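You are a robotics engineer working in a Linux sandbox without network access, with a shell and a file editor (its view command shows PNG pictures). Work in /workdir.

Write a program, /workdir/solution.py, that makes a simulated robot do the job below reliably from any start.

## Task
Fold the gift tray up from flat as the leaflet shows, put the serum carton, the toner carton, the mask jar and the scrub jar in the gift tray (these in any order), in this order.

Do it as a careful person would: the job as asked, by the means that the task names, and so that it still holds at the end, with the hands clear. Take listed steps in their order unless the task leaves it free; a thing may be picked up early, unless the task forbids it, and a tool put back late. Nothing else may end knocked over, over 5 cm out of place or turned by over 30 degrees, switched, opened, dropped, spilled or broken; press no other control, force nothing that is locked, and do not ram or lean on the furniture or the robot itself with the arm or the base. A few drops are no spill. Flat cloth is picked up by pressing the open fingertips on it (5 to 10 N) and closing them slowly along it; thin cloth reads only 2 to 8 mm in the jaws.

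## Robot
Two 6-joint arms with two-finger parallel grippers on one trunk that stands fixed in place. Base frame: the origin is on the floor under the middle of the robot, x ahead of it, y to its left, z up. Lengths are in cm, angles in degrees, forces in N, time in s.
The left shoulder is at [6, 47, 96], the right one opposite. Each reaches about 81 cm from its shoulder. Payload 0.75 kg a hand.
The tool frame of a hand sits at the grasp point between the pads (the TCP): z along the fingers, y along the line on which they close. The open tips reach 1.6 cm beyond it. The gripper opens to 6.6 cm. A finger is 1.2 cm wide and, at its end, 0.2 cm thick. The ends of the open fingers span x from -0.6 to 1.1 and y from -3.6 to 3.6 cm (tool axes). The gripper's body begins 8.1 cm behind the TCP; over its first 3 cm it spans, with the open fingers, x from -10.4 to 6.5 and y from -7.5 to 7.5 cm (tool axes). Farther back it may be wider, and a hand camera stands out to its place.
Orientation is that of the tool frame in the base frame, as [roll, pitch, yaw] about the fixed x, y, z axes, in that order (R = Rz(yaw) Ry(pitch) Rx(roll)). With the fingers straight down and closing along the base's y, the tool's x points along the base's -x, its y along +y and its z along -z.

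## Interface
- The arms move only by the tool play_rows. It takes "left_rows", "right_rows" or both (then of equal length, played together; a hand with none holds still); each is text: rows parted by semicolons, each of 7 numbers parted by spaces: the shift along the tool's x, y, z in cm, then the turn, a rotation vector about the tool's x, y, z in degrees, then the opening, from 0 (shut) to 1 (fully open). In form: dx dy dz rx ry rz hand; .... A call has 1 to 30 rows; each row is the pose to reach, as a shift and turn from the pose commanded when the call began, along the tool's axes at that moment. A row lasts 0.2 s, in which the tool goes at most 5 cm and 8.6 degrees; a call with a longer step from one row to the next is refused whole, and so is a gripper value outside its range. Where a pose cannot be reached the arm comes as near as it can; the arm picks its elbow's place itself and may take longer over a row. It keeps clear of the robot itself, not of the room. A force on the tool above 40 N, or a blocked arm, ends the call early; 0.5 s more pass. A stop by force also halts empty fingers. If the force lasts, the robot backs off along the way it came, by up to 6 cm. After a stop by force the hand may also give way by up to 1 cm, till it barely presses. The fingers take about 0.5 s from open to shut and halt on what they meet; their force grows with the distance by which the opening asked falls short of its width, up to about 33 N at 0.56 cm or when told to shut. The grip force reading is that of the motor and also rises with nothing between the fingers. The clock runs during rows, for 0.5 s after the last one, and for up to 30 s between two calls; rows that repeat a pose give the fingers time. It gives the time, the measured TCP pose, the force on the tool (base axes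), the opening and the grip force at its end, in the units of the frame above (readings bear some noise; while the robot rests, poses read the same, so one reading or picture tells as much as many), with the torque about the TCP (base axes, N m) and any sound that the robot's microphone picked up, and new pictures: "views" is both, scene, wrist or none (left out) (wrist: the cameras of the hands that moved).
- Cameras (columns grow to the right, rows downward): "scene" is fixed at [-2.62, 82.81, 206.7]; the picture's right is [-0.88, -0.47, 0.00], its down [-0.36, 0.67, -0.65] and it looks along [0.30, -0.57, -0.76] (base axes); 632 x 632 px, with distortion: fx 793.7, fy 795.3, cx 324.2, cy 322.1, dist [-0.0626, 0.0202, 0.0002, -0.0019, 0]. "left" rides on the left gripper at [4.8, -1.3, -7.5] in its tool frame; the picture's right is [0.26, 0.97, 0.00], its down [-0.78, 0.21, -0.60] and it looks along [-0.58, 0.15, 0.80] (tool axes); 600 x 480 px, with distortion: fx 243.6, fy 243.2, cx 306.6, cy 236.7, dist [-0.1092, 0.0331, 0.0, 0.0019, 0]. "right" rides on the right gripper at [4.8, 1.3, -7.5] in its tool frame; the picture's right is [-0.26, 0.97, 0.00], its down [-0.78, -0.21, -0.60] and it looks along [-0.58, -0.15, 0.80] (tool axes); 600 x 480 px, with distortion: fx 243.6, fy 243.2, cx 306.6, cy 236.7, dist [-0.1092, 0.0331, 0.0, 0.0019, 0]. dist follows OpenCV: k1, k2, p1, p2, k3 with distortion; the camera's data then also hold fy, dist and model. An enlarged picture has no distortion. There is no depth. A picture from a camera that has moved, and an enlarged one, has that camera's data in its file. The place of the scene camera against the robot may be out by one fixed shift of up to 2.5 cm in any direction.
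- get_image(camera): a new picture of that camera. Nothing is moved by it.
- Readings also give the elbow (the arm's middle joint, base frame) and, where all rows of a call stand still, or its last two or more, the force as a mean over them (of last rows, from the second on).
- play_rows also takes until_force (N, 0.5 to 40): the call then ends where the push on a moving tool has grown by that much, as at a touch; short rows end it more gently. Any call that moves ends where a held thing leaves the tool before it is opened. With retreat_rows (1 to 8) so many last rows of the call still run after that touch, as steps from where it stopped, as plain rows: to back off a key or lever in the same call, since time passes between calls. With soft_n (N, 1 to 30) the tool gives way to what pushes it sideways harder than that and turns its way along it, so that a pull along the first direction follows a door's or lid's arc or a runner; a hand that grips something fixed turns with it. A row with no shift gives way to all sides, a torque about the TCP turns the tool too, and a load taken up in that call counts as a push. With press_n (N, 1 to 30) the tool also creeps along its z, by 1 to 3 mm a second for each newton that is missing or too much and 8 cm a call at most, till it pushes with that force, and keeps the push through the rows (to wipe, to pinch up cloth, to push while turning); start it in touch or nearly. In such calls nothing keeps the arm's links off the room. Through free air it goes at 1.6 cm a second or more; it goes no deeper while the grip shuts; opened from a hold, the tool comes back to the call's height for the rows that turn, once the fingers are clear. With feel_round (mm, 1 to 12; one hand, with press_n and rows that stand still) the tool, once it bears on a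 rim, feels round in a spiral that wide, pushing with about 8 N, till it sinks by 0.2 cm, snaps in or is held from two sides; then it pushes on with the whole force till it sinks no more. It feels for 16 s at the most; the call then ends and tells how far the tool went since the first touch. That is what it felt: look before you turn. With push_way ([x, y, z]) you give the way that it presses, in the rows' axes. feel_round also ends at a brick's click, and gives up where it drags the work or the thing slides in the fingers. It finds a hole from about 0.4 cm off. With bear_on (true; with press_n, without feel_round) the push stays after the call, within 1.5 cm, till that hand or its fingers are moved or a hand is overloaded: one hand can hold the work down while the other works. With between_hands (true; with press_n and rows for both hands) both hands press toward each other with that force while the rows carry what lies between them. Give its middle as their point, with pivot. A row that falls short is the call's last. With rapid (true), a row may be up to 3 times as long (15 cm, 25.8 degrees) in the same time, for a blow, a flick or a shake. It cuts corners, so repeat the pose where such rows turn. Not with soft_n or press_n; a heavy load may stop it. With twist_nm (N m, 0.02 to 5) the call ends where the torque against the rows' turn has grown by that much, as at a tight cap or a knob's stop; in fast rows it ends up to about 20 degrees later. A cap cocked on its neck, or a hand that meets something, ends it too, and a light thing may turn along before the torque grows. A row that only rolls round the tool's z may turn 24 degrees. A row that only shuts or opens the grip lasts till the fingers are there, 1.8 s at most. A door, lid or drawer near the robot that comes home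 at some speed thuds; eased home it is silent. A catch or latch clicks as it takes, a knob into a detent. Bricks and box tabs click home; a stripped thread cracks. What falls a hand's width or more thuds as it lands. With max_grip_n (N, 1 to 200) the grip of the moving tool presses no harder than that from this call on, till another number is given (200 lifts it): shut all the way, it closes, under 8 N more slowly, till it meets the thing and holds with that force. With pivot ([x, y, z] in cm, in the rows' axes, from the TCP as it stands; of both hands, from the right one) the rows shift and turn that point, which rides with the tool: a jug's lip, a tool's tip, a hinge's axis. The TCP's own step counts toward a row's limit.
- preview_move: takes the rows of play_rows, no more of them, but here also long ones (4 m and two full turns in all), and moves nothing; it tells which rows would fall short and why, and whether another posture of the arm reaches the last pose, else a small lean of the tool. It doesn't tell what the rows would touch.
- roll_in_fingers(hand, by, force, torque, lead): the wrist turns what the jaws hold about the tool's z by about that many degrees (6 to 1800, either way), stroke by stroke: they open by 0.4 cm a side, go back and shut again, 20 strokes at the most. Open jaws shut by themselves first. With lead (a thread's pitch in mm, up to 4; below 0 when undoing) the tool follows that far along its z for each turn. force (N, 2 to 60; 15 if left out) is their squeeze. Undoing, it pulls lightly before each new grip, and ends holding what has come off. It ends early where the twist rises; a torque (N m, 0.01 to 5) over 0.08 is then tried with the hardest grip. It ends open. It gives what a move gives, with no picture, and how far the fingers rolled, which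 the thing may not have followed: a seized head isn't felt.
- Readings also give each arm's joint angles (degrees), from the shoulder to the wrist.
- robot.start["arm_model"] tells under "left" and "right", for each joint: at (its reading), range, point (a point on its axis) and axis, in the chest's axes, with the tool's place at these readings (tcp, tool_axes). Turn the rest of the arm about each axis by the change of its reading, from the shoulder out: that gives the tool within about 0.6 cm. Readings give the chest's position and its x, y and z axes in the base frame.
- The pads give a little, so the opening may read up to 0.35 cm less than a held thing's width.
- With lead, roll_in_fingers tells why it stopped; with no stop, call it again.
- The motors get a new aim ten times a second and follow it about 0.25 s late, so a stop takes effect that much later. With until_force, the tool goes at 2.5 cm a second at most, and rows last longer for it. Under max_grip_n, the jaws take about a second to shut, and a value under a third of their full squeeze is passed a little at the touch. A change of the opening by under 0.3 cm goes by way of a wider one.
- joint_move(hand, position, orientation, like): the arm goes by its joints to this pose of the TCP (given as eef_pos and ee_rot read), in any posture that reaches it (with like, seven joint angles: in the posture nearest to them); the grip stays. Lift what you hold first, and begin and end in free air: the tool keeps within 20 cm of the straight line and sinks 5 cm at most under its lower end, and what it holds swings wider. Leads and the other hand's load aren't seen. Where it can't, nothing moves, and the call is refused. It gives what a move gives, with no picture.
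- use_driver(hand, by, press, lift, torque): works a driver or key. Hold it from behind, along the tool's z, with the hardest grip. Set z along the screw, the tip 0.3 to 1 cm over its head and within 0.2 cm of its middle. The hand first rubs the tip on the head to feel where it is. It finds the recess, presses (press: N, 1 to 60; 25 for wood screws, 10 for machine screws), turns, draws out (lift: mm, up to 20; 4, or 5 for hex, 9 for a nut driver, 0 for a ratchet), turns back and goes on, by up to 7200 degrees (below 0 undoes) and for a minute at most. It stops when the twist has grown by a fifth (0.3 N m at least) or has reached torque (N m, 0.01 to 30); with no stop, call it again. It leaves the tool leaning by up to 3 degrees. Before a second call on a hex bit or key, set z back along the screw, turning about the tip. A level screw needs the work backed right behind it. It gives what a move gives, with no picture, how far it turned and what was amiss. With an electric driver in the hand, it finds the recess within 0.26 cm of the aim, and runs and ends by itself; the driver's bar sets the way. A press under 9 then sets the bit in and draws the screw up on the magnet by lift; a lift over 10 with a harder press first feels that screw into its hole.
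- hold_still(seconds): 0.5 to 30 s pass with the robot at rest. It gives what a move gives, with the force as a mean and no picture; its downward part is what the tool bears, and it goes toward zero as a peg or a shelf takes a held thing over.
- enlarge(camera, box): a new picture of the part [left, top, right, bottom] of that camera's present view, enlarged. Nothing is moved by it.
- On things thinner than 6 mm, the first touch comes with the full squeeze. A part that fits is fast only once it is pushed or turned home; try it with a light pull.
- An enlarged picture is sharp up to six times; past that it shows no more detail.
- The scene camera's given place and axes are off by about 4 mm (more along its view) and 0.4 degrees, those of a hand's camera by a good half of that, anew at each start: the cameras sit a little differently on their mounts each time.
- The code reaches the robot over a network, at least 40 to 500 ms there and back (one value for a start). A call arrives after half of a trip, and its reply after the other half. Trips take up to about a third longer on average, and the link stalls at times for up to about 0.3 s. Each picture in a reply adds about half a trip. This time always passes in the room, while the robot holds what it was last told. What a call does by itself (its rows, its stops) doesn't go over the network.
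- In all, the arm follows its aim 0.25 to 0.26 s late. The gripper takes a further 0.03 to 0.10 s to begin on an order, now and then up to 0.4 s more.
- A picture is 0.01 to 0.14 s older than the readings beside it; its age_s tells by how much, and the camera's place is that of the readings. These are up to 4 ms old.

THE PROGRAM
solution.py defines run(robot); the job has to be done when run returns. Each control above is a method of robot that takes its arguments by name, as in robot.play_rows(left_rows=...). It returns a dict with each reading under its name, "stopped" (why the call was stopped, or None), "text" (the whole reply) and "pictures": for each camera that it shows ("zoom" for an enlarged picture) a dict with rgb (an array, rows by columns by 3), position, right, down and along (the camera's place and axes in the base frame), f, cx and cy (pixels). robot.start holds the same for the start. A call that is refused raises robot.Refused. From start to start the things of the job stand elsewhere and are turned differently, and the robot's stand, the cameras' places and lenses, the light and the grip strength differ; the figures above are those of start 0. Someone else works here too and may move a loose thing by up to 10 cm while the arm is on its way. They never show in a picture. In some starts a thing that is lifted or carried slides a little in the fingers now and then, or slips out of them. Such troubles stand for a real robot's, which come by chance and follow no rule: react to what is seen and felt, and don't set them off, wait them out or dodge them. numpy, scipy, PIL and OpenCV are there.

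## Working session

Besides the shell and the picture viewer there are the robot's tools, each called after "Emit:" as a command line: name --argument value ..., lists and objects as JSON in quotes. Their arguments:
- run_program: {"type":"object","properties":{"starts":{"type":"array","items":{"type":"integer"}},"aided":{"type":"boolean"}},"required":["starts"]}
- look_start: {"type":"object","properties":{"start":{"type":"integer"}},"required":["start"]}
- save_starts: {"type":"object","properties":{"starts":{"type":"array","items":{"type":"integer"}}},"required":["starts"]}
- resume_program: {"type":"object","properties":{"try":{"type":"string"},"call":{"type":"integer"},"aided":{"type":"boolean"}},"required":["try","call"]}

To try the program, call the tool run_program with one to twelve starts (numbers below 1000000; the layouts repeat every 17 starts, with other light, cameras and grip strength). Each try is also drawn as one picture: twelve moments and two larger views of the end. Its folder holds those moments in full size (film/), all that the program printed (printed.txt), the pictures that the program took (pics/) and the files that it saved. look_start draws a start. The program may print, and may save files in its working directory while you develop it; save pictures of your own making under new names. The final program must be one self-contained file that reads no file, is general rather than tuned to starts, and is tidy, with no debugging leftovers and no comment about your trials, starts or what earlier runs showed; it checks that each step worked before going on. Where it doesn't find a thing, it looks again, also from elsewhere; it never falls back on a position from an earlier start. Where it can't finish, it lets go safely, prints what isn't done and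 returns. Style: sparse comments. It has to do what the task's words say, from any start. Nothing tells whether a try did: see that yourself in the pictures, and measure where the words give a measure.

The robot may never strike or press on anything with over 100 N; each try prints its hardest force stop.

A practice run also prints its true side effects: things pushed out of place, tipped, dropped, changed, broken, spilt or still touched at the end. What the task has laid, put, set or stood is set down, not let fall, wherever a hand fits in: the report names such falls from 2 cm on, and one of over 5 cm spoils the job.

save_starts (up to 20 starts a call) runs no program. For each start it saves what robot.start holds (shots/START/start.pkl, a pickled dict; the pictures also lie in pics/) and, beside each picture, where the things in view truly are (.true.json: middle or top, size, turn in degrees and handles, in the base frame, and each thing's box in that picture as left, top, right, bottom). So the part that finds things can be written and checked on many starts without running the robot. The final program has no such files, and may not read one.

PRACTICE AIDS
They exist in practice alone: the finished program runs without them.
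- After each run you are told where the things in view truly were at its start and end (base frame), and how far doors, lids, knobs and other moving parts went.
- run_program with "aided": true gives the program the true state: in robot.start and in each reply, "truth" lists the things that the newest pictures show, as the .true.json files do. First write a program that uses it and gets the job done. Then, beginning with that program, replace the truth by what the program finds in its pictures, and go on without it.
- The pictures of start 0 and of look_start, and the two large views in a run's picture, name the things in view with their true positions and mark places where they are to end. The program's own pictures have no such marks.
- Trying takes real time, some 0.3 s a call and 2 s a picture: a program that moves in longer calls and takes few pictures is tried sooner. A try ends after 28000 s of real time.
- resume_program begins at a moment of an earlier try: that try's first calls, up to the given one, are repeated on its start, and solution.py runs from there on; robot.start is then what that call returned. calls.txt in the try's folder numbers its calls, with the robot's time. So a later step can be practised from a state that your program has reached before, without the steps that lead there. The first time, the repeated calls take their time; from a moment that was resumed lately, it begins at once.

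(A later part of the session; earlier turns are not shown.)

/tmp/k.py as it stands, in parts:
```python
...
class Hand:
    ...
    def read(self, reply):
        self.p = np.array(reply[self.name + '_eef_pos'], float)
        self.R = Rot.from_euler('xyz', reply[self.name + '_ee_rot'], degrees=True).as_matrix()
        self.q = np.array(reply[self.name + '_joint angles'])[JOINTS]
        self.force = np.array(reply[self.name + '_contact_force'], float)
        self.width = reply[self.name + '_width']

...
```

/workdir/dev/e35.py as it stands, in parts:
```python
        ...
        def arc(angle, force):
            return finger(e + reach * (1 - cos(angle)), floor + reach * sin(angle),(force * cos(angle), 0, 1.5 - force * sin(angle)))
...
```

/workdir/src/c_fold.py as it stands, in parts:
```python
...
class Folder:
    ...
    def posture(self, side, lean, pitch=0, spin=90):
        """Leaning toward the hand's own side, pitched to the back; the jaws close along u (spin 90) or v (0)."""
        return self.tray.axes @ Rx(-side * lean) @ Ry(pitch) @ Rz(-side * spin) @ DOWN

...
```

```bash
cd /workdir; cat src/d_pack.py dev/aid.py dev/e33.py dev/e35.py
```

```text
# ---------------------------------------------------------------- moving the goods

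CARRY, HOVER = 7.0, 4.5


class Grip:
    """A hand's posture at a thing. Pitch is about the closing line and stays the same while the thing is held."""

    def __init__(self, centre, azimuth, pitch, roll):
        self.centre, self.azimuth, self.pitch, self.roll = centre, azimuth, pitch, roll
        self.rise = max(0.55, 0.2 + abs(roll) / 22)

    def way(self, height, gap, rows=1):
        frame = Rz(self.azimuth) @ Rx(self.roll)
        p = self.centre + frame @ UP * (self.rise + min(height, HOVER)) + UP * max(0, height - HOVER)
        return Way(p, frame @ Ry(self.pitch) @ DOWN, gap, rows=rows)


class Packer:
    def obstacles(self, but=None):
        things = [thing for thing in self.goods if thing is not but and thing.centre is not None]
        return things + (self.tray.walls() if self.tray.angle.get(('wall', FRONT), 0) > 45 else [])

    def room(self, ways, things=None):
        """How near the hand comes to anything at the waypoints."""
        things = self.goods if things is None else things
        points = np.vstack([hand_points(way.p, way.R, way.gap) for way in ways])
        low = min((way.p + BODY @ way.R.T)[:, 2].min() for way in ways) - self.tray.origin[2] - 1
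        points = points[points[:, 2] < self.tray.origin[2] + 8]
        return min([thing.distance(points).min() for thing in things if thing.centre is not None and len(points)] + [3, low])

    def best_grip(self, side, thing, centre, azimuths, pitch, rolls, gap):
        """The most upright grip at this place that the hand reaches with room to spare, and its cost."""
        hand, best, things = self.rig.hands[side], (np.inf, None), self.obstacles(thing)
        for roll in rolls:
            for azimuth, cost in azimuths:
                cost += abs(roll) / 4
                grip = Grip(centre, azimuth, pitch, roll)
                ways = [grip.way(height, gap) for height in (CARRY + 2, HOVER, 2, 0)]
                if cost >= best[0] or not hand.arm.spans(ways[0]) or not hand.arm.spans(ways[-1]):
                    continue
                cost += 12 * max(0, 0.9 - self.room(ways, things))
                if cost < best[0] and hand.reaches([ways[0], ways[-1]]):
                    best = cost, grip
        return best

    def plan_transfer(self, thing, places):
        """The hand and its grips to take a thing to the cheapest of the places, given as (centre, yaw, cost)."""
        best = np.inf, None
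        turns = range(0, 360, 20) if thing.round else (0, 180)
        for side in SIDES:
            for pitch in (0, -10, 10, -20, 20, -28, 28, -35, 35, -42, 42):
                cost = abs(pitch) / 12
                if cost >= best[0]:
                    continue
                more, pick = self.best_grip(side, thing, thing.centre, [(thing.yaw + a, abs(sin((thing.yaw + a) / 2))) for a in turns],
                                            pitch, [0] if thing.round else [0, -7, 7, -14, 14, -21, 21, -28, 28], OPEN)
                for centre, yaw, extra in places:
                    if cost + more + extra >= best[0]:
                        continue
                    last, put = self.best_grip(side, thing, centre, [(yaw + a, abs(sin((yaw + a - pick.azimuth) / 2))) for a in turns],
                                               pitch, [0, -6, 6, -12, 12], thing.size[1] + 1)
                    if cost + more + extra + last < best[0]:
                        best = cost + more + extra + last, (side, pick, put)
        return best

    def travel(self, side, way, **options):
        """Goes to a pose by even turns of the joints, without sinking on the way."""
        hand = self.rig.hands[side]
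        q = hand.arm.solve(way.p + hand.offset, way.R, hand.arm.at)
        if q is None:
            raise Trouble(f'the {hand.name} hand cannot reach {np.round(way.p, 1)}')
        if np.abs(q - hand.goal).max() < 1 and hand.gap == way.gap:
            return
        z, ways = hand.arm.pose(hand.goal)[0][2] - hand.offset[2], []
        parts = int(np.abs(q - hand.goal).max() / 20) + 1
        for f in np.arange(1, parts + 1) / parts:
            p, R = hand.arm.pose(hand.goal + (q - hand.goal) * f)
            p = p - hand.offset
            ways.append(Way([*p[:2], max(p[2], z + (way.p[2] - z) * f)], R, way.gap))
        self.go(side, ways, 3, **options)

    def stand_by(self, side):
        self.travel(side, Way([36, side * 38, self.tray.origin[2] + 22], Rz(-side * 45) @ DOWN, OPEN))

    def transfer(self, thing, places):
        """Takes a thing to one of the places and sets it down there."""
        for _ in range(4):
            plan = self.plan_transfer(thing, places)[1]
            if not plan:
                raise Trouble(f'no way to move the {thing.name}')
            side, pick, put = plan
            was = thing.moved(thing.centre, thing.yaw)
            self.stand_by(-side)
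            self.travel(side, pick.way(CARRY + 2, OPEN))
            self.go(side, [pick.way(HOVER, OPEN)])
            self.inspect(side, thing)
            swing = 0 if thing.round else (thing.yaw - was.yaw + 90) % 180 - 90
            if np.linalg.norm(thing.centre - was.centre) < 2 and abs(swing) < 12:
                break
            self.go(side, [pick.way(CARRY + 2, OPEN)])
        else:
            raise Trouble(f'the {thing.name} keeps moving')
        pick.centre, pick.azimuth, put.rise = thing.centre, pick.azimuth + swing, pick.rise
        hand, width = self.rig.hands[side], thing.size[1]
        self.go(side, [pick.way(HOVER - 0.5, OPEN), pick.way(0, OPEN)], 1.2)
        self.go(side, [pick.way(0, 0, 5), pick.way(0, 0, 2)])
        if not width - 0.6 < hand.width < width + 0.9:
            raise Trouble(f'the {thing.name} is not in the jaws')
        self.go(side, [pick.way(HOVER, 0), pick.way(CARRY, 0)], 1.5, carrying=True)
        self.travel(side, put.way(CARRY, 0), carrying=True)
        self.go(side, [put.way(HOVER, 0), put.way(1.5, 0)], 1.2, carrying=True)
        self.go(side, [put.way(-0.2, 0)], 0.5, carrying=True)
        gap = hand.width + 1.1
        self.go(side, [put.way(-0.2, gap), put.way(-0.2, gap, 3), put.way(HOVER, gap), put.way(CARRY + 2, gap)], 1.5)
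        thing.centre, thing.yaw = put.centre, put.azimuth
        return side

    def in_the_way(self, thing, pull, margin=0):
        """Whether a thing lies where the card or the fingers will go, the blank being drawn forward by pull."""
        u, v, _ = np.array([self.local(p) for p in thing.outline()]).T
        zones = ((-16, 17, 13), (-14, 14.5, 20.5), (-8.5, 10, 25.5), (-4.5, 6.5, 29))
        if pull:
            zones = [(front - pull, back - pull, half) for front, back, half in zones] + [(-12.5, 12.5, 19), (-8, 11, 25)]
        return any(((u > front - margin) & (u < back + margin) & (abs(v) < half + margin)).any() for front, back, half in zones)

    def parking(self, thing, pull):
        """Free places on the board that the folding leaves alone."""
        places, others = [], self.obstacles(thing)
        for u in np.arange(-12, 18.1, 1.5):
            for v in np.arange(-33, 33.1, 1.5):
                for yaw in (0,) if thing.round else (0, 45, 90, 135):
                    there = thing.moved(self.board.origin + self.board.axes @ [u, v, thing.size[2] / 2], self.board.yaw + yaw)
                    if v * thing.side < 15 or there.centre[0] < 29 or self.in_the_way(there, pull, 1):
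                        continue
                    space = min(other.distance(there.outline()).min() for other in others)
                    if space > 2.5:
                        far = np.linalg.norm(there.centre - thing.centre) / 12 + max(0, there.centre[0] - 52) / 4
                        places.append((there.centre, there.yaw, far + max(0, 5 - space)))
        return sorted(places, key=lambda place: place[2])[:12]

    def slots(self, thing):
        spots = [(-2.5, 0), (3.3, 0)] if thing.round else [(0.4, 7.3), (0.4, -7.3)]
        places = [(self.at(u, v, 0.3 + thing.size[2] / 2), self.tray.yaw, 0) for u, v in spots]
        packed = [other for other in self.goods if other.packed]
        return [place for place in places if all(other.distance(place[0][None])[0] > 1 for other in packed)]
import pickle
np.set_printoptions(precision=1, suppress=True, linewidth=200)
import builtins
def print(*a,**k):
    with open('log.txt','a') as f: builtins.print(*a,file=f)
KEYS={'front wall':('wall',-1),'back wall':('wall',1)}
for s,n in SIDES.items():
    KEYS.update({n+' front ear':('ear',s,-1),n+' back ear':('ear',s,1),n+' outer wall':('outer',s),n+' wall top':('top',s),n+' inner wall':('inner',s)})
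class DevRig(Rig):
    def __init__(S,robot):
        if 'arm_model' not in robot.start: robot.start['arm_model']=ARM_MODEL
        Rig.__init__(S,robot); S.truth={}; S.n=0; S.upd(robot.start); S.job=None
        S.sc=robot.start.get('pictures',{}).get('scene') or {k:np.array(v) if isinstance(v,list) else v for k,v in SCENE.items()}
    def upd(S,r):
        for t in r.get('truth') or []: S.truth[t['name']]=t
    def call(S,control,**a):
        r=Rig.call(S,control,**a); S.n+=1; S.upd(r)
        for l in r['text'].split('\n'):
            if not re.match(r'(time|left|right|chest|stops so far|taken|[0-9.]+ times|$)',l): print('   >>',l[:200])
        return r
    def ang(S):
        if 'gift tray' not in S.truth: return ''
        T=S.truth['gift tray']
        return ' '.join(f"{''.join(w[0] for w in n.split()[2:])}={t['now']:.0f}" for n,t in sorted(S.truth.items()) if abs(t.get('now',0))>1.5)+f" T{T['centre'][0]},{T['centre'][1]},{T['yaw']+90:.0f}"
    def move(S,ways,step=3.5,**o):
        import sys
        f=sys._getframe(1)
        while f.f_code.co_name in('go',): f=f.f_back
        try: return Rig.move(S,ways,step,**o)
        finally:
            for s in ways:
                H=S.hands[s]
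                print(f'[{S.n}] {f.f_code.co_name} {H.name[0]} {S.job.local(H.tip(-1))}{S.job.local(H.tip(1)) if H.width>0.3 else ""} w{H.width:.2f} e{H.p-H.arm.pose(H.goal)[0]} o{H.offset[2]:.1f} F{H.force.round()} q5={H.q[4]:.0f}',S.ang())
    def zoom(S,P,half):
        c=S.sc; d=np.array(P,float)-c['position']; z=d@c['along']
        u=c['cx']+c['f']*(d@c['right'])/z; v=c['cy']+c['f']*(d@c['down'])/z; r=c['f']*half/z
        return S.call('enlarge',camera='scene',box=[int(max(0,u-r)),int(max(0,v-r)),int(min(631,u+r)),int(min(631,v+r))])
class Aided(Folder,Packer):
    PICS=False
    def __init__(S,robot,rig=None):
        S.rig=(rig or DevRig)(robot); S.rig.job=S
        if 'gift tray' not in S.rig.truth: S.rig.call('get_image',camera='scene')
        S.goods=[Thing(n,(4.5,4.5,4) if 'jar' in n else (10,3.5,3.5)) for n in ('serum carton','toner carton','mask jar','scrub jar')]
        for g,sd in zip(S.goods,(1,-1,1,-1)): g.side=sd
        S.k=0; S.glance(); S.board=Tray(S.tray.origin,S.tray.yaw)
    def inspect(S,side,thing):
        r=S.rig.call('get_image',camera=SIDES[side])
        if 'pictures' in r: pickle.dump(dict(pics={side:r['pictures'][SIDES[side]]},hands={s:(H.p,H.R,H.width) for s,H in S.rig.hands.items()},truth=S.rig.truth,call=S.rig.n,name=thing.name),open(f'i{S.k:02d}.pkl','wb')); S.k+=1
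        S.glance()
    def glance(S,*sides):
        if sides and not S.PICS and not hasattr(S.rig,'low'):
            print('glance',S.rig.ang())
        if sides and S.PICS:
            pics={'scene':S.rig.zoom(S.at(0,0,2),30)['pictures']['zoom']}
            for s in sides: pics[s]=S.rig.call('get_image',camera=SIDES[s])['pictures'][SIDES[s]]
            pickle.dump(dict(pics=pics,hands={s:(H.p,H.R,H.width) for s,H in S.rig.hands.items()},truth=S.rig.truth,call=S.rig.n),open(f'g{S.k:02d}.pkl','wb')); S.k+=1
            print('glance',S.k-1,S.rig.ang())
        T=S.rig.truth['gift tray']; c=np.array([*T['centre'][:2],74.8]); S.tray=Tray(c,T['yaw']+90)
        if T['centre'][2]>75.3: S.tray.origin[0]-=7.15*(1-cos(T['tilt']))
        for n,k in KEYS.items(): S.tray.angle[k]=S.rig.truth.get('gift tray '+n,{}).get('now',0)
        for g in S.goods:
            t=S.rig.truth.get(g.name)
            if t: g.centre=np.array([*t['centre'][:2],74.8+g.size[2]/2]); g.yaw=0 if g.round else t['yaw']
def resync(S,side,holding=False):
    H=S.rig.hands[side]
    if not holding:
        S.rig.jump(side,Way(H.p+[0,0,0.5],H.R,H.gap))
import traceback
def run(robot):
    try: main(robot)
    except Exception: print(traceback.format_exc()); builtins.print(traceback.format_exc()[-300:])
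def main(robot):
    Aided.PICS=True
    S=Aided(robot)
    for s in SIDES: S.rig.jump(s,S.tip(0,s*17,20,S.posture(s,10)))
    S.look()
    S.rig.move({s:[S.tip(2,s*30,20,S.posture(s,0),OPEN)] for s in SIDES}); S.glance(LEFT,RIGHT)
    x=S.tray.origin[0]; pull=np.clip(x-40,4.6,8.85) if x>42.5 else 0
    def goods(): print('goods',*[(g.name[:3],S.local(g.centre),round(g.yaw)) for g in S.goods])
    for g in S.goods:
        if S.in_the_way(g,pull):
            goods(); S.transfer(g,S.parking(g,pull))
    S.look(); goods()
    if pull:
        S.pull(pull); S.look()
    S.start_long_walls()
    for w in (FRONT,BACK):
        S.look(); S.fold_wall(w)
    for s in (-1,1):
        for w in (FRONT,BACK):
            S.look(); S.fold_ear(s,w)
    for s in (-1,1):
        S.look(); S.fold_end(s)
    S.look()
    for g in sorted(S.goods,key=lambda g:(not g.round, g.side*S.tray.origin[1]>0)):
        goods(); S.transfer(g,S.slots(g)); g.packed=True
    S.look(); goods()
import traceback
def run(robot):
    try: main(robot)
    except Exception: print(traceback.format_exc()); builtins.print(traceback.format_exc()[-200:])
def main(robot):
    S=Aided(robot); self=S
    for s in SIDES: S.rig.jump(s,S.tip(0,s*17,20,S.posture(s,10)))
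    S.look()
    holder = RIGHT if self.tray.origin[1] < 0 else LEFT
    side, v = -holder, np.clip(-self.tray.origin[1], -7, 7)
    self.hold(holder, HALF_WIDTH + 3.3, v + holder, 30, 0, spin=0, height=4, force=22)
    hand, v, reach = self.rig.hands[side], v + 3 * side, HALF_WIDTH * 2 + WALL
    edge=-12.15
    for slope,lean in [(8,20),(14,20),(20,20),(26,20),(14,8),(20,8),(8,8),(14,0),(14,30),(2,20)]:
        S.glance()
        def finger(u, z, push=(0, 0, 0)):
            return self.tip(u, v, z, self.posture(side, lean, -slope), OPEN, -side, push)
        def arc(angle, force):
            return finger(e + reach * (1 - cos(angle)), floor + reach * sin(angle),(force * cos(angle), 0, 1.5 - force * sin(angle)))
        if not hand.reaches([finger(edge-1.3,0),finger(edge,4)]): print('TRIAL',slope,lean,'unreachable'); continue
        self.go(side, [finger(edge - 1.3, 4), finger(edge - 1.3, 1.5)])
        floor = self.touch(side, lambda z, push: finger(edge - 1.3, z, push), 0, -side)
        self.go(side, [finger(edge - 1, floor, (0, 0, -1)), finger(edge, floor, (3, 0, -1)),finger(edge, floor, (6, 0, -1))], 0.7)
        e = self.local(hand.tip(-side))[0]; F=hand.force
        self.go(side, [arc(a, 6) for a in (0,1,2,3,4.5,6,8,10)], 1)
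        T=S.rig.truth
        print('TRIAL',slope,lean,f'floor {floor:.2f} edge {e:.2f}',F,'->',T['gift tray']['tilt'],T['gift tray']['centre'],T.get('gift tray back wall',{}).get('now'),S.local(hand.tip(-side)))
        self.go(side, [arc(5,2),finger(edge-1.5,2.5)], 1.5)
```

```bash
cd /workdir; ls runs | tail -30; for r in runs/061*; do echo $r; grep -h TRIAL $r/log.txt | cut -c1-200; done; cat pr
```

```text
047_start7
048_start7
049_start7
050_start7
051_start7
052_start7
053_start7
054_start7
055_start7
056_start12
056_start2
056_start7
056_start9
057_start7
058_start12
058_start7
059_start0
059_start13
059_start3
059_start4
059_start6
059_start9
060_start0
060_start13
060_start4
060_start6
061_start10
061_start13
061_start4
061_start8
runs/061_start10
TRIAL 8 20 floor -0.26 edge -12.46 [-13.   -5.6   7.3] -> 0 [40.0, 2.5, 75.0] -0.0 [-9.8 -5.9  3.2]
TRIAL 14 20 floor -0.14 edge -12.56 [-12.6  -5.4   7.4] -> 0 [40.0, 2.6, 75.0] -0.0 [-10.1  -6.1   3.5]
TRIAL 20 20 floor -0.11 edge -12.88 [-12.4  -4.5   6.9] -> 0 [40.1, 2.6, 75.0] -0.1 [-10.5  -6.1   3.4]
TRIAL 26 20 floor 0.73 edge -10.32 [-1.9 -4.1  1.5] -> 0 [40.0, 2.7, 75.0] -0.1 [-8.  -6.5  7.3]
TRIAL 14 8 floor 0.35 edge -9.64 [-3.8 -4.9  0.5] -> 0 [40.0, 2.7, 75.0] -0.1 [-6.6 -6.8  7. ]
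TRIAL 20 8 floor 0.19 edge -9.63 [-2.6 -2.5  0.8] -> 0 [40.0, 2.7, 75.0] -0.1 [-6.7 -6.6  6.9]
TRIAL 8 8 floor 0.39 edge -9.53 [-3.6 -4.7  1.2] -> 0 [40.0, 2.8, 74.9] -0.1 [-6.3 -6.8  6.9]
TRIAL 14 0 floor 0.42 edge -9.33 [-3.2 -6.1  1.9] -> 0 [40.0, 2.8, 74.9] -0.1 [-5.8 -6.9  7.2]
TRIAL 14 30 unreachable
TRIAL 2 20 floor 0.37 edge -9.95 [-3.5 -3.9  0.9] -> 0 [40.0, 2.9, 74.9] -0.1 [-7.1 -6.3  6.9]
runs/061_start13
TRIAL 8 20 floor -0.12 edge -11.88 [-9.2  5.4  7.8] -> 9 [39.2, -5.0, 76.0] 8.5 [-11.6   8.2   2.9]
TRIAL 14 20 floor -0.15 edge -11.62 [-8.9  5.1  2.9] -> 9 [39.3, -5.1, 76.1] 8.8 [-11.3   8.2   2.9]
TRIAL 20 20 floor 0.78 edge -10.21 [-2.3  5.4  1.6] -> 0 [39.2, -5.1, 75.0] -0.1 [-7.9  9.1  7.1]
TRIAL 26 20 floor 2.64 edge -10.21 [-0.9  4.   1.4] -> 0 [39.2, -5.2, 75.0] -0.1 [-7.8  9.6 11.1]
TRIAL 14 8 floor 2.32 edge -9.60 [-2.6  4.9  0. ] -> 0 [39.3, -5.2, 75.0] -0.1 [-6.4  9.8 10.7]
TRIAL 20 8 floor 2.24 edge -9.66 [-3.1  7.   0.2] -> 0 [39.3, -5.2, 75.0] -0.1 [-6.5  9.7 10.8]
TRIAL 8 8 floor 2.28 edge -9.45 [-4.4  5.5  0.8] -> 0 [39.3, -5.3, 75.0] -0.1 [-6.2  9.9 10.6]
TRIAL 14 0 floor 2.40 edge -9.05 [-3.9  4.7  0.3] -> 0 [39.3, -5.3, 75.0] -0.1 [-5.4 10.  10.9]
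TRIAL 14 30 unreachable
TRIAL 2 20 floor 2.33 edge -9.89 [-2.7  4.2  0.5] -> 0 [39.3, -5.3, 75.0] -0.1 [-7.1  9.6 10.4]
runs/061_start4
TRIAL 8 20 floor 0.16 edge -12.14 [-11.7  -4.2   6.3] -> 0 [39.3, 6.2, 75.0] 0.0 [-9.5 -9.9  3.7]
TRIAL 14 20 floor 0.11 edge -11.98 [-9.7 -4.9  2.9] -> 0 [39.2, 6.3, 75.0] 0.0 [-9.4 -9.7  3.8]
TRIAL 20 20 floor 0.12 edge -11.85 [-7.8 -4.5  2. ] -> 0 [39.2, 6.4, 75.0] -0.0 [ -9.5 -10.    3.7]
TRIAL 26 20 floor 1.71 edge -10.37 [-2.4 -4.5  0.2] -> 0 [39.2, 6.4, 75.0] -0.0 [ -8.1 -10.1   8.9]
TRIAL 14 8 floor 1.22 edge -9.70 [-2.2 -4.7  1.9] -> 0 [39.2, 6.5, 75.0] -0.0 [ -6.6 -10.3   8.6]
TRIAL 20 8 floor 1.22 edge -9.72 [-2.6 -5.7  1.6] -> 0 [39.2, 6.5, 75.0] -0.0 [ -6.8 -10.3   8.7]
TRIAL 8 8 floor 1.01 edge -9.56 [-3.8 -5.3  1.2] -> 0 [39.2, 6.6, 75.0] -0.0 [ -6.4 -10.4   8.2]
TRIAL 14 0 floor 1.26 edge -9.17 [-2.8 -4.9  0.3] -> 0 [39.2, 6.6, 75.0] -0.0 [ -5.6 -10.6   8.6]
TRIAL 14 30 unreachable
TRIAL 2 20 floor 1.18 edge -9.81 [-4.4 -4.4  2.3] -> 0 [39.2, 6.7, 75.0] -0.0 [ -7.  -10.2   8.2]
runs/061_start8
TRIAL 8 20 floor 0.03 edge -12.10 [-12.5  -7.5   6.4] -> 9 [39.7, 7.1, 76.0] 8.3 [-11.8 -10.    3.1]
TRIAL 14 20 floor 0.06 edge -12.01 [-11.6  -6.4   9.1] -> 9 [39.8, 7.2, 76.1] 8.4 [-11.7 -10.3   3. ]
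TRIAL 20 20 floor 0.06 edge -11.93 [-10.8  -5.6   4.5] -> 9 [39.9, 7.3, 76.1] 8.9 [-11.6 -10.3   3.2]
TRIAL 26 20 floor 0.92 edge -10.00 [-2.3 -4.8  1. ] -> 0 [39.8, 7.3, 75.0] -0.2 [ -7.7 -11.1   7.7]
TRIAL 14 8 floor 0.50 edge -9.49 [-3.1 -5.2  1.4] -> 0 [39.8, 7.3, 75.0] -0.2 [ -6.2 -11.2   7.3]
TRIAL 20 8 floor 0.49 edge -9.64 [-2.1 -5.5  1. ] -> 0 [39.8, 7.4, 75.0] -0.2 [ -6.5 -11.1   7.4]
TRIAL 8 8 floor 0.54 edge -9.39 [-2.6 -4.9  1.4] -> 0 [39.8, 7.4, 75.0] -0.2 [ -6.  -11.4   7. ]
TRIAL 14 0 floor 0.42 edge -9.05 [-3.5 -6.1  1.2] -> 0 [39.8, 7.4, 75.0] -0.2 [ -5.3 -11.5   7.3]
TRIAL 14 30 unreachable
TRIAL 2 20 floor 0.61 edge -9.65 [-3.8 -4.5  1.4] -> 0 [39.9, 7.4, 75.0] -0.2 [ -6.7 -11.    7.1]
#!/bin/bash
# pr RUN PATTERN
grep -E "${2:-.}" $(ls /workdir/runs/$1*/log.txt /workdir/runs/$1*/*/log.txt /workdir/runs/$1*/printed.txt 2>/dev/null | sort | head -1) | sed -e 's/ q5=[0-9]*//' -e 's/\. \+/ /g' -e 's/\[ \+/[/g' -e 's/  */ /g' | cut -c1-${W:-200}
```

```bash
cd /workdir; for r in runs/061_start4 runs/061_start8; do echo $r; head -24 $r/log.txt | cut -c1-220; done; cat /tmp/lst2.py | head -30; python3 /tmp/lst2.py
```

```text
runs/061_start4
[3] look l [-3.4 17.1 20. ][ 3.2 17.1 20. ] w6.59 e[-0.1  0.1 -0. ] o0.0 F[ 1.  0. -2.] q5=68  T39.2,6.1,2
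[3] look r [  3.2 -17.1  19.7][ -3.4 -17.1  19.7] w6.60 e[-0.1 -0.1 -0.3] o0.0 F[ 3.  3. -2.] q5=74  T39.2,6.1,2
glance  T39.2,6.1,2
[4] hold l [10.1 -4.9  2.1] w0.00 e[-0.4  0.2 -0.4] o0.0 F[-7.  6.  2.] q5=51  T39.2,6.1,2
[5] touch l [10.4 -5.1  0.9] w0.00 e[-0.1 -0.1  0.8] o0.0 F[-12.  12.  15.] q5=49  T39.3,6.1,2
[6] hold l [10.2 -5.   0.2] w0.00 e[-0.3  0.   0.2] o0.6 F[  8. -13.  15.] q5=49  T39.3,6.1,2
[7] main r [-6.9 -9.4  2.4][-13.5  -9.1   1.6] w6.60 e[-0.   0.   0.1] o0.0 F[0. 1. 2.] q5=24  T39.3,6.2,2
[8] touch r [-7.  -9.5  1. ][-13.5  -9.3   0.2] w6.60 e[-0.1 -0.1  0.4] o0.0 F[-3. -8. 17.] q5=22  T39.3,6.2,2
[9] main r [-5.6 -9.2  1.1][-12.1  -9.1   0.1] w6.60 e[-0.   0.1  0. ] o0.0 F[-12.  -4.   6.] q5=23  T39.2,6.2,2
[10] main r [ -3.  -10.3   4.8][-9.5 -9.9  3.7] w6.60 e[ 2.3 -0.8  0.3] o0.0 F[ 0.  0. -4.] q5=26  T39.3,6.2,2
TRIAL 8 20 floor 0.16 edge -12.14 [-11.7  -4.2   6.3] -> 0 [39.3, 6.2, 75.0] 0.0 [-9.5 -9.9  3.7]
[11] main r [-7.1 -9.4  3.3][-13.7  -9.    2.4] w6.60 e[-0.   0.  -0.1] o0.0 F[ 4.  4. -4.] q5=24  T39.2,6.2,2
[12] main r [-7.3 -9.6  3.1][-13.7  -9.1   1.6] w6.60 e[-0.2  0.   0.1] o0.0 F[0. 1. 2.] q5=19  T39.2,6.2,2
[13] touch r [-7.3 -9.8  1.6][-13.7  -9.3   0.1] w6.60 e[-0.3 -0.1  0.3] o0.0 F[-4. -7. 17.] q5=18  T39.2,6.3,2
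[14] main r [-5.6 -9.6  1.7][-12.   -9.3   0.1] w6.60 e[ 0.1 -0.1  0. ] o0.0 F[-10.  -5.   3.] q5=18  T39.2,6.3,2
[15] main r [ -3.1 -10.3   5.5][-9.4 -9.7  3.8] w6.60 e[ 2.2 -0.6  0.4] o0.0 F[ 0. -1. -4.] q5=22  T39.2,6.3,2
TRIAL 14 20 floor 0.11 edge -11.98 [-9.7 -4.9  2.9] -> 0 [39.2, 6.3, 75.0] 0.0 [-9.4 -9.7  3.8]
[16] main r [-7.2 -9.7  4. ][-13.6  -9.1   2.5] w6.60 e[ 0.1  0.  -0. ] o0.0 F[ 3.  5. -3.] q5=21  T39.2,6.3,2
[17] main r [-7.3 -9.9  3.7][-13.5  -9.1   1.6] w6.60 e[-0.  -0.   0.1] o0.0 F[-0.  2.  1.] q5=18  T39.2,6.3,2
[18] touch r [ -7.4 -10.    2.2][-13.5  -9.3   0.1] w6.53 e[-0.1 -0.2  0.3] o0.0 F[-4. -8. 16.] q5=16  T39.2,6.3,2
[19] main r [-5.7 -9.9  2.3][-11.9  -9.3   0.1] w6.58 e[ 0.3 -0.1  0. ] o0.0 F[-8. -4.  2.] q5=17  T39.2,6.3,2
[20] main r [ -3.4 -10.8   6. ][ -9.5 -10.    3.7] w6.58 e[ 2.  -0.8  0.3] o0.0 F[-0. -1. -3.] q5=21  T39.2,6.4,2
TRIAL 20 20 floor 0.12 edge -11.85 [-7.8 -4.5  2. ] -> 0 [39.2, 6.4, 75.0] -0.0 [ -9.5 -10.    3.7]
[21] main r [-7.5 -9.8  4.6][-13.7  -9.1   2.5] w6.58 e[-0.1  0.  -0. ] o0.0 F[ 3.  6. -4.] q5=19  T39.2,6.4,2
runs/061_start8
[3] look l [-3.3 16.9 19.9][ 3.3 16.9 20. ] w6.59 e[ 0.  -0.1 -0.1] o0.0 F[ 4. -3.  0.] q5=68  T39.5,7.0,0
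[3] look r [  3.4 -17.   19.9][ -3.2 -17.   20. ] w6.58 e[ 0.1  0.  -0. ] o0.0 F[-0.  1. -2.] q5=75  T39.5,7.0,0
glance  T39.5,7.0,0
[4] hold l [10.2 -5.7  1.9] w0.03 e[-0.3  0.3 -0.6] o0.0 F[-9.  7.  2.] q5=53  T39.5,7.0,0
[5] touch l [10.4 -5.7 -0.3] w0.03 e[-0.   0.3 -0.4] o0.0 F[-9.  8.  7.] q5=51  T39.5,7.0,0
[6] hold l [10.5 -5.7  0.2] w0.03 e[0.  0.2 0.1] o-0.6 F[-1. -3. 30.] q5=51  T39.5,7.0,0
[7] main r [ -6.8 -10.4   2.5][-13.3 -10.1   1.7] w6.58 e[ 0.1 -0.1  0.2] o0.0 F[1. 1. 2.] q5=24  T39.5,7.0,0
[8] touch r [ -7.  -10.6   0.9][-13.5 -10.4   0. ] w6.58 e[-0.  -0.3  0.2] o0.0 F[-2. -7. 15.] q5=22  T39.5,7.0,0
[9] main r [ -5.6 -10.1   1. ][-12.1 -10.    0. ] w6.58 e[0.  0.1 0.1] o0.0 F[-12.  -8.   6.] q5=23 rbe=2 T39.5,7.0,0
[10] main r [ -5.3 -10.1   4.1][-11.8 -10.    3.1] w6.58 e[ 0.   0.1 -0.2] o0.0 F[-9. -0. -4.] q5=27 bw=8 rbe=2 T39.7,7.1,0
TRIAL 8 20 floor 0.03 edge -12.10 [-12.5  -7.5   6.4] -> 9 [39.7, 7.1, 76.0] 8.3 [-11.8 -10.    3.1]
[11] main r [ -7.1 -10.2   3.5][-13.6  -9.8   2.6] w6.58 e[0.  0.2 0.1] o0.0 F[ 4.  5. -3.] q5=25 rbe=2 T39.6,7.1,0
[12] main r [ -7.1 -10.6   3.1][-13.4 -10.1   1.6] w6.58 e[ 0.  -0.1  0.1] o0.0 F[1. 1. 2.] q5=20 rbe=2 T39.6,7.1,0
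[13] touch r [ -7.2 -10.9   1.6][-13.6 -10.4   0.1] w6.58 e[-0.2 -0.3  0.3] o0.0 F[-3. -8. 16.] q5=19 rbe=2 T39.6,7.1,0
[14] main r [ -5.6 -10.6   1.7][-12.  -10.3   0. ] w6.58 e[ 0.1 -0.2  0. ] o0.0 F[-12.  -6.   9.] q5=18 rbe=2 T39.6,7.1,0
[15] main r [ -5.4 -10.6   4.7][-11.7 -10.3   3. ] w6.58 e[-0.  -0.1 -0.3] o0.0 F[-9. -3. -5.] q5=24 bw=8 rbe=2 T39.8,7.2,0
TRIAL 14 20 floor 0.06 edge -12.01 [-11.6  -6.4   9.1] -> 9 [39.8, 7.2, 76.1] 8.4 [-11.7 -10.3   3. ]
[16] main r [ -7.4 -10.3   3.9][-13.8  -9.7   2.4] w6.58 e[-0.1  0.3 -0.1] o0.0 F[ 2.  5. -3.] q5=22 rbe=2 T39.7,7.2,0
[17] main r [ -7.3 -10.5   3.7][-13.5  -9.7   1.6] w6.58 e[-0.1  0.2  0. ] o0.0 F[0. 2. 2.] q5=20 rbe=2 T39.7,7.2,0
[18] touch r [ -7.4 -10.8   2.2][-13.6 -10.    0.1] w6.57 e[-0.1 -0.   0.3] o0.0 F[-4. -7. 16.] q5=18 rbe=2 T39.7,7.2,0
[19] main r [ -5.8 -10.9   2.3][-11.9 -10.3   0.1] w6.58 e[ 0.2 -0.2  0. ] o0.0 F[-11.  -6.   4.] q5=18 rbe=2 T39.7,7.2,0
[20] main r [ -5.5 -10.8   5.5][-11.6 -10.3   3.2] w6.58 e[-0.  -0.1 -0.1] o0.0 F[-8. -1. -4.] q5=22 bw=9 rbe=2 T39.9,7.3,0
TRIAL 20 20 floor 0.06 edge -11.93 [-10.8  -5.6   4.5] -> 9 [39.9, 7.3, 76.1] 8.9 [-11.6 -10.3   3.2]
[21] main r [ -7.4 -10.6   4.6][-13.6  -9.9   2.5] w6.58 e[0.  0.1 0. ] o0.0 F[ 2.  6. -3.] q5=21 rbe=2 T39.8,7.3,0
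import json,pickle,numpy as np
for i in range(17):
    T={}
    for c in ['left','right','scene']:
        for t in json.load(open(f'shots/{i}/pics/000_{c}.true.json'))['things']: T[t['name']]=t
    d=pickle.load(open(f'shots/{i}/start.pkl','rb'))
    c=np.array(T['gift tray']['centre']); a=np.radians(T['gift tray']['yaw']+90)
    s=f"{i:2d} T {c[0]:.1f} {c[1]:5.1f} {T['gift tray']['yaw']+90:+.0f} cam {np.round(d['pictures']['scene']['position']).astype(int)}"
    for n in ['serum carton','mask jar','toner carton','scrub jar']:
        if n not in T: s+=f' | {n[:3]} ?'; continue
        e=np.array(T[n]['centre'])-c
        s+=f" | {n[:3]} {e[0]*np.cos(a)+e[1]*np.sin(a):5.1f} {-e[0]*np.sin(a)+e[1]*np.cos(a):5.1f} z{T[n]['centre'][2]:.1f}"+(f" {T[n]['yaw']%180:3.0f}" if 'cart' in n else '')
    print(s)
 0 T 51.9   1.5 +0 cam [ -3  83 207] | ser   6.7  27.1 z76.5 174 | mas   5.7  34.3 z76.8 | ton  15.0 -32.4 z76.5 141 | scr -10.3 -24.7 z76.8
 1 T 45.1   3.4 +1 cam [ 17 -67 140] | ser  14.0  32.9 z76.5 134 | mas   2.3  37.7 z76.4 | ton  13.9 -31.5 z76.5 104 | scr -11.4 -25.3 z76.8
 2 T 50.0   5.8 +0 cam [ 22 -92 170] | ser  14.5  30.5 z76.5 155 | mas   2.9  36.8 z76.6 | ton  12.3 -34.2 z76.5 155 | scr -11.5 -35.5 z76.8
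 3 T 50.0  -3.4 -1 cam [ 19 -87 184] | ser  16.6  23.5 z76.5  68 | mas  -9.5  32.4 z76.8 | ton  12.0 -29.2 z76.5 122 | scr -12.1 -29.4 z76.8
 4 T 39.2   6.1 +2 cam [ 19 -68 145] | ser  -9.0  35.8 z76.5  84 | mas  17.4  20.0 z76.8 | ton  -8.4 -33.6 z76.5  68 | scr  18.1 -10.5 z76.8
 5 T 39.6  -3.1 -1 cam [ 24 -77 136] | ser   0.4  37.7 z76.2 177 | mas  12.7  26.0 z76.8 | ton  16.8  -9.5 z76.5  96 | scr   4.4 -31.7 z76.8
 6 T 46.1  -2.9 +2 cam [ 25 -75 138] | ser  10.8  27.7 z76.5  85 | mas  -1.4  27.1 z76.8 | ton  16.4 -14.4 z76.5  83 | scr   3.4 -35.0 z76.8
 7 T 38.6  -2.1 +0 cam [ 12 -47 164] | ser  -5.6  37.7 z76.3  27 | mas   9.6  34.9 z76.8 | ton   9.1 -36.4 z76.5 137 | scr  13.9 -22.8 z76.8
 8 T 39.5   7.0 +0 cam [-18 -76 222] | ser  14.7  37.7 z76.2 179 | mas   2.2  29.9 z76.8 | ton  18.0 -25.8 z76.5  60 | scr  17.8 -10.8 z76.8
 9 T 40.9 -10.8 +2 cam [  11 -116  154] | ser   9.7  34.4 z76.5  82 | mas -12.4  23.0 z76.8 | ton  16.3  -2.9 z76.5  77 | scr -14.0 -32.0 z76.8
10 T 39.9   2.4 -1 cam [-30 -69 223] | ser  -8.4  38.1 z76.3 158 | mas   9.0  41.2 z76.0 | ton  17.7 -21.4 z76.5 108 | scr  18.0  -5.0 z76.8
11 T 40.8  -5.7 +2 cam [ 23 -77 136] | ser  17.9  19.0 z76.5  62 | mas  -8.6  37.0 z76.5 | ton  13.9 -26.2 z76.5 173 | scr   3.0 -28.4 z76.8
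12 T 39.4   7.7 +1 cam [ 21 -63 150] | ser  18.2  30.0 z76.5  66 | mas  15.8  16.8 z76.8 | ton  13.9 -32.4 z76.5   9 | scr  -8.1 -36.9 z76.6
13 T 39.0  -5.0 +1 cam [ 15  58 162] | ser   4.9  36.9 z76.4 145 | mas  -8.2  41.5 z76.0 | ton  18.5   3.5 z76.5 132 | scr  -8.0 -26.9 z76.8
14 T 45.8  -4.2 +2 cam [ 14 -53 163] | ser  15.4  31.4 z76.5  41 | mas   3.4  30.4 z76.8 | ton  14.6 -30.3 z76.5 122 | scr -11.6 -30.3 z76.8
15 T 46.1   6.9 -1 cam [ 27 -14 177] | ser   1.6  37.6 z76.4  86 | mas  17.1  22.1 z76.8 | ton   4.3 -30.2 z76.5 117 | scr  16.5 -20.2 z76.8
16 T 43.8  -9.3 +1 cam [ 26 -11 182] | ser  -1.8  42.2 z75.7   3 | mas -11.5  30.7 z76.8 | ton  16.7 -21.5 z76.5  92 | scr  16.6 -31.9 z76.8
```

```bash
cd /workdir; grep -h ">>" runs/0[4-6]*/log.txt | sed -e 's/[0-9.-]\+/N/g' | sort | uniq -c | sort -rn | head -40 | cut -c1-260; grep -h "short" runs/061_start4/log.txt | head -3
```

```text
      3    >> stopped in row N (right hand): the force on the tool passed its limit at N N (the readings are from after the stop); the commanded pose is now the measured one
      2    >> heard: click, click
      1    >> stopped in row N (right hand): the held thing left the tool; the commanded pose is now the measured one
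      1    >> stopped in row N (right hand): the force on the tool passed its limit at N N (the readings are from after the stop) (hand on the other arm); the commanded pose is now the measured one
      1    >> stopped in row N (right hand): the arm was blocked; the commanded pose is now the measured one
      1    >> stopped in row N (left hand): the force on the tool passed its limit at N N (the readings are from after the stop); the commanded pose is now the measured one
```

```bash
cd /workdir; python3 - <<'E'
s=open('dev/e35.py').read()
s=s.replace("for slope,lean in [(8,20),(14,20),(20,20),(26,20),(14,8),(20,8),(8,8),(14,0),(14,30),(2,20)]:","for slope,lean,spin in [(8,20,105),(8,20,90),(8,20,115),(8,20,75),(4,20,105),(12,20,105),(8,12,105),(8,28,105),(8,20,125)]:")
s=s.replace("self.posture(side, lean, -slope)","self.posture(side, lean, -slope, spin)").replace("'TRIAL',slope,lean,","'TRIAL',slope,lean,spin,")
s=s.replace("(0,1,2,3,4.5,6,8,10)","(0,1,2,3,4.5,6,8,10,14,18,22,26)").replace("[arc(5,2),finger","[arc(18,2),arc(10,2),arc(5,2),finger")
open('dev/e36.py','w').write(s)
E
RES=7 ./mk2 dev/e36.py; python3 -c "import solution"
```

```text
(no output)
```

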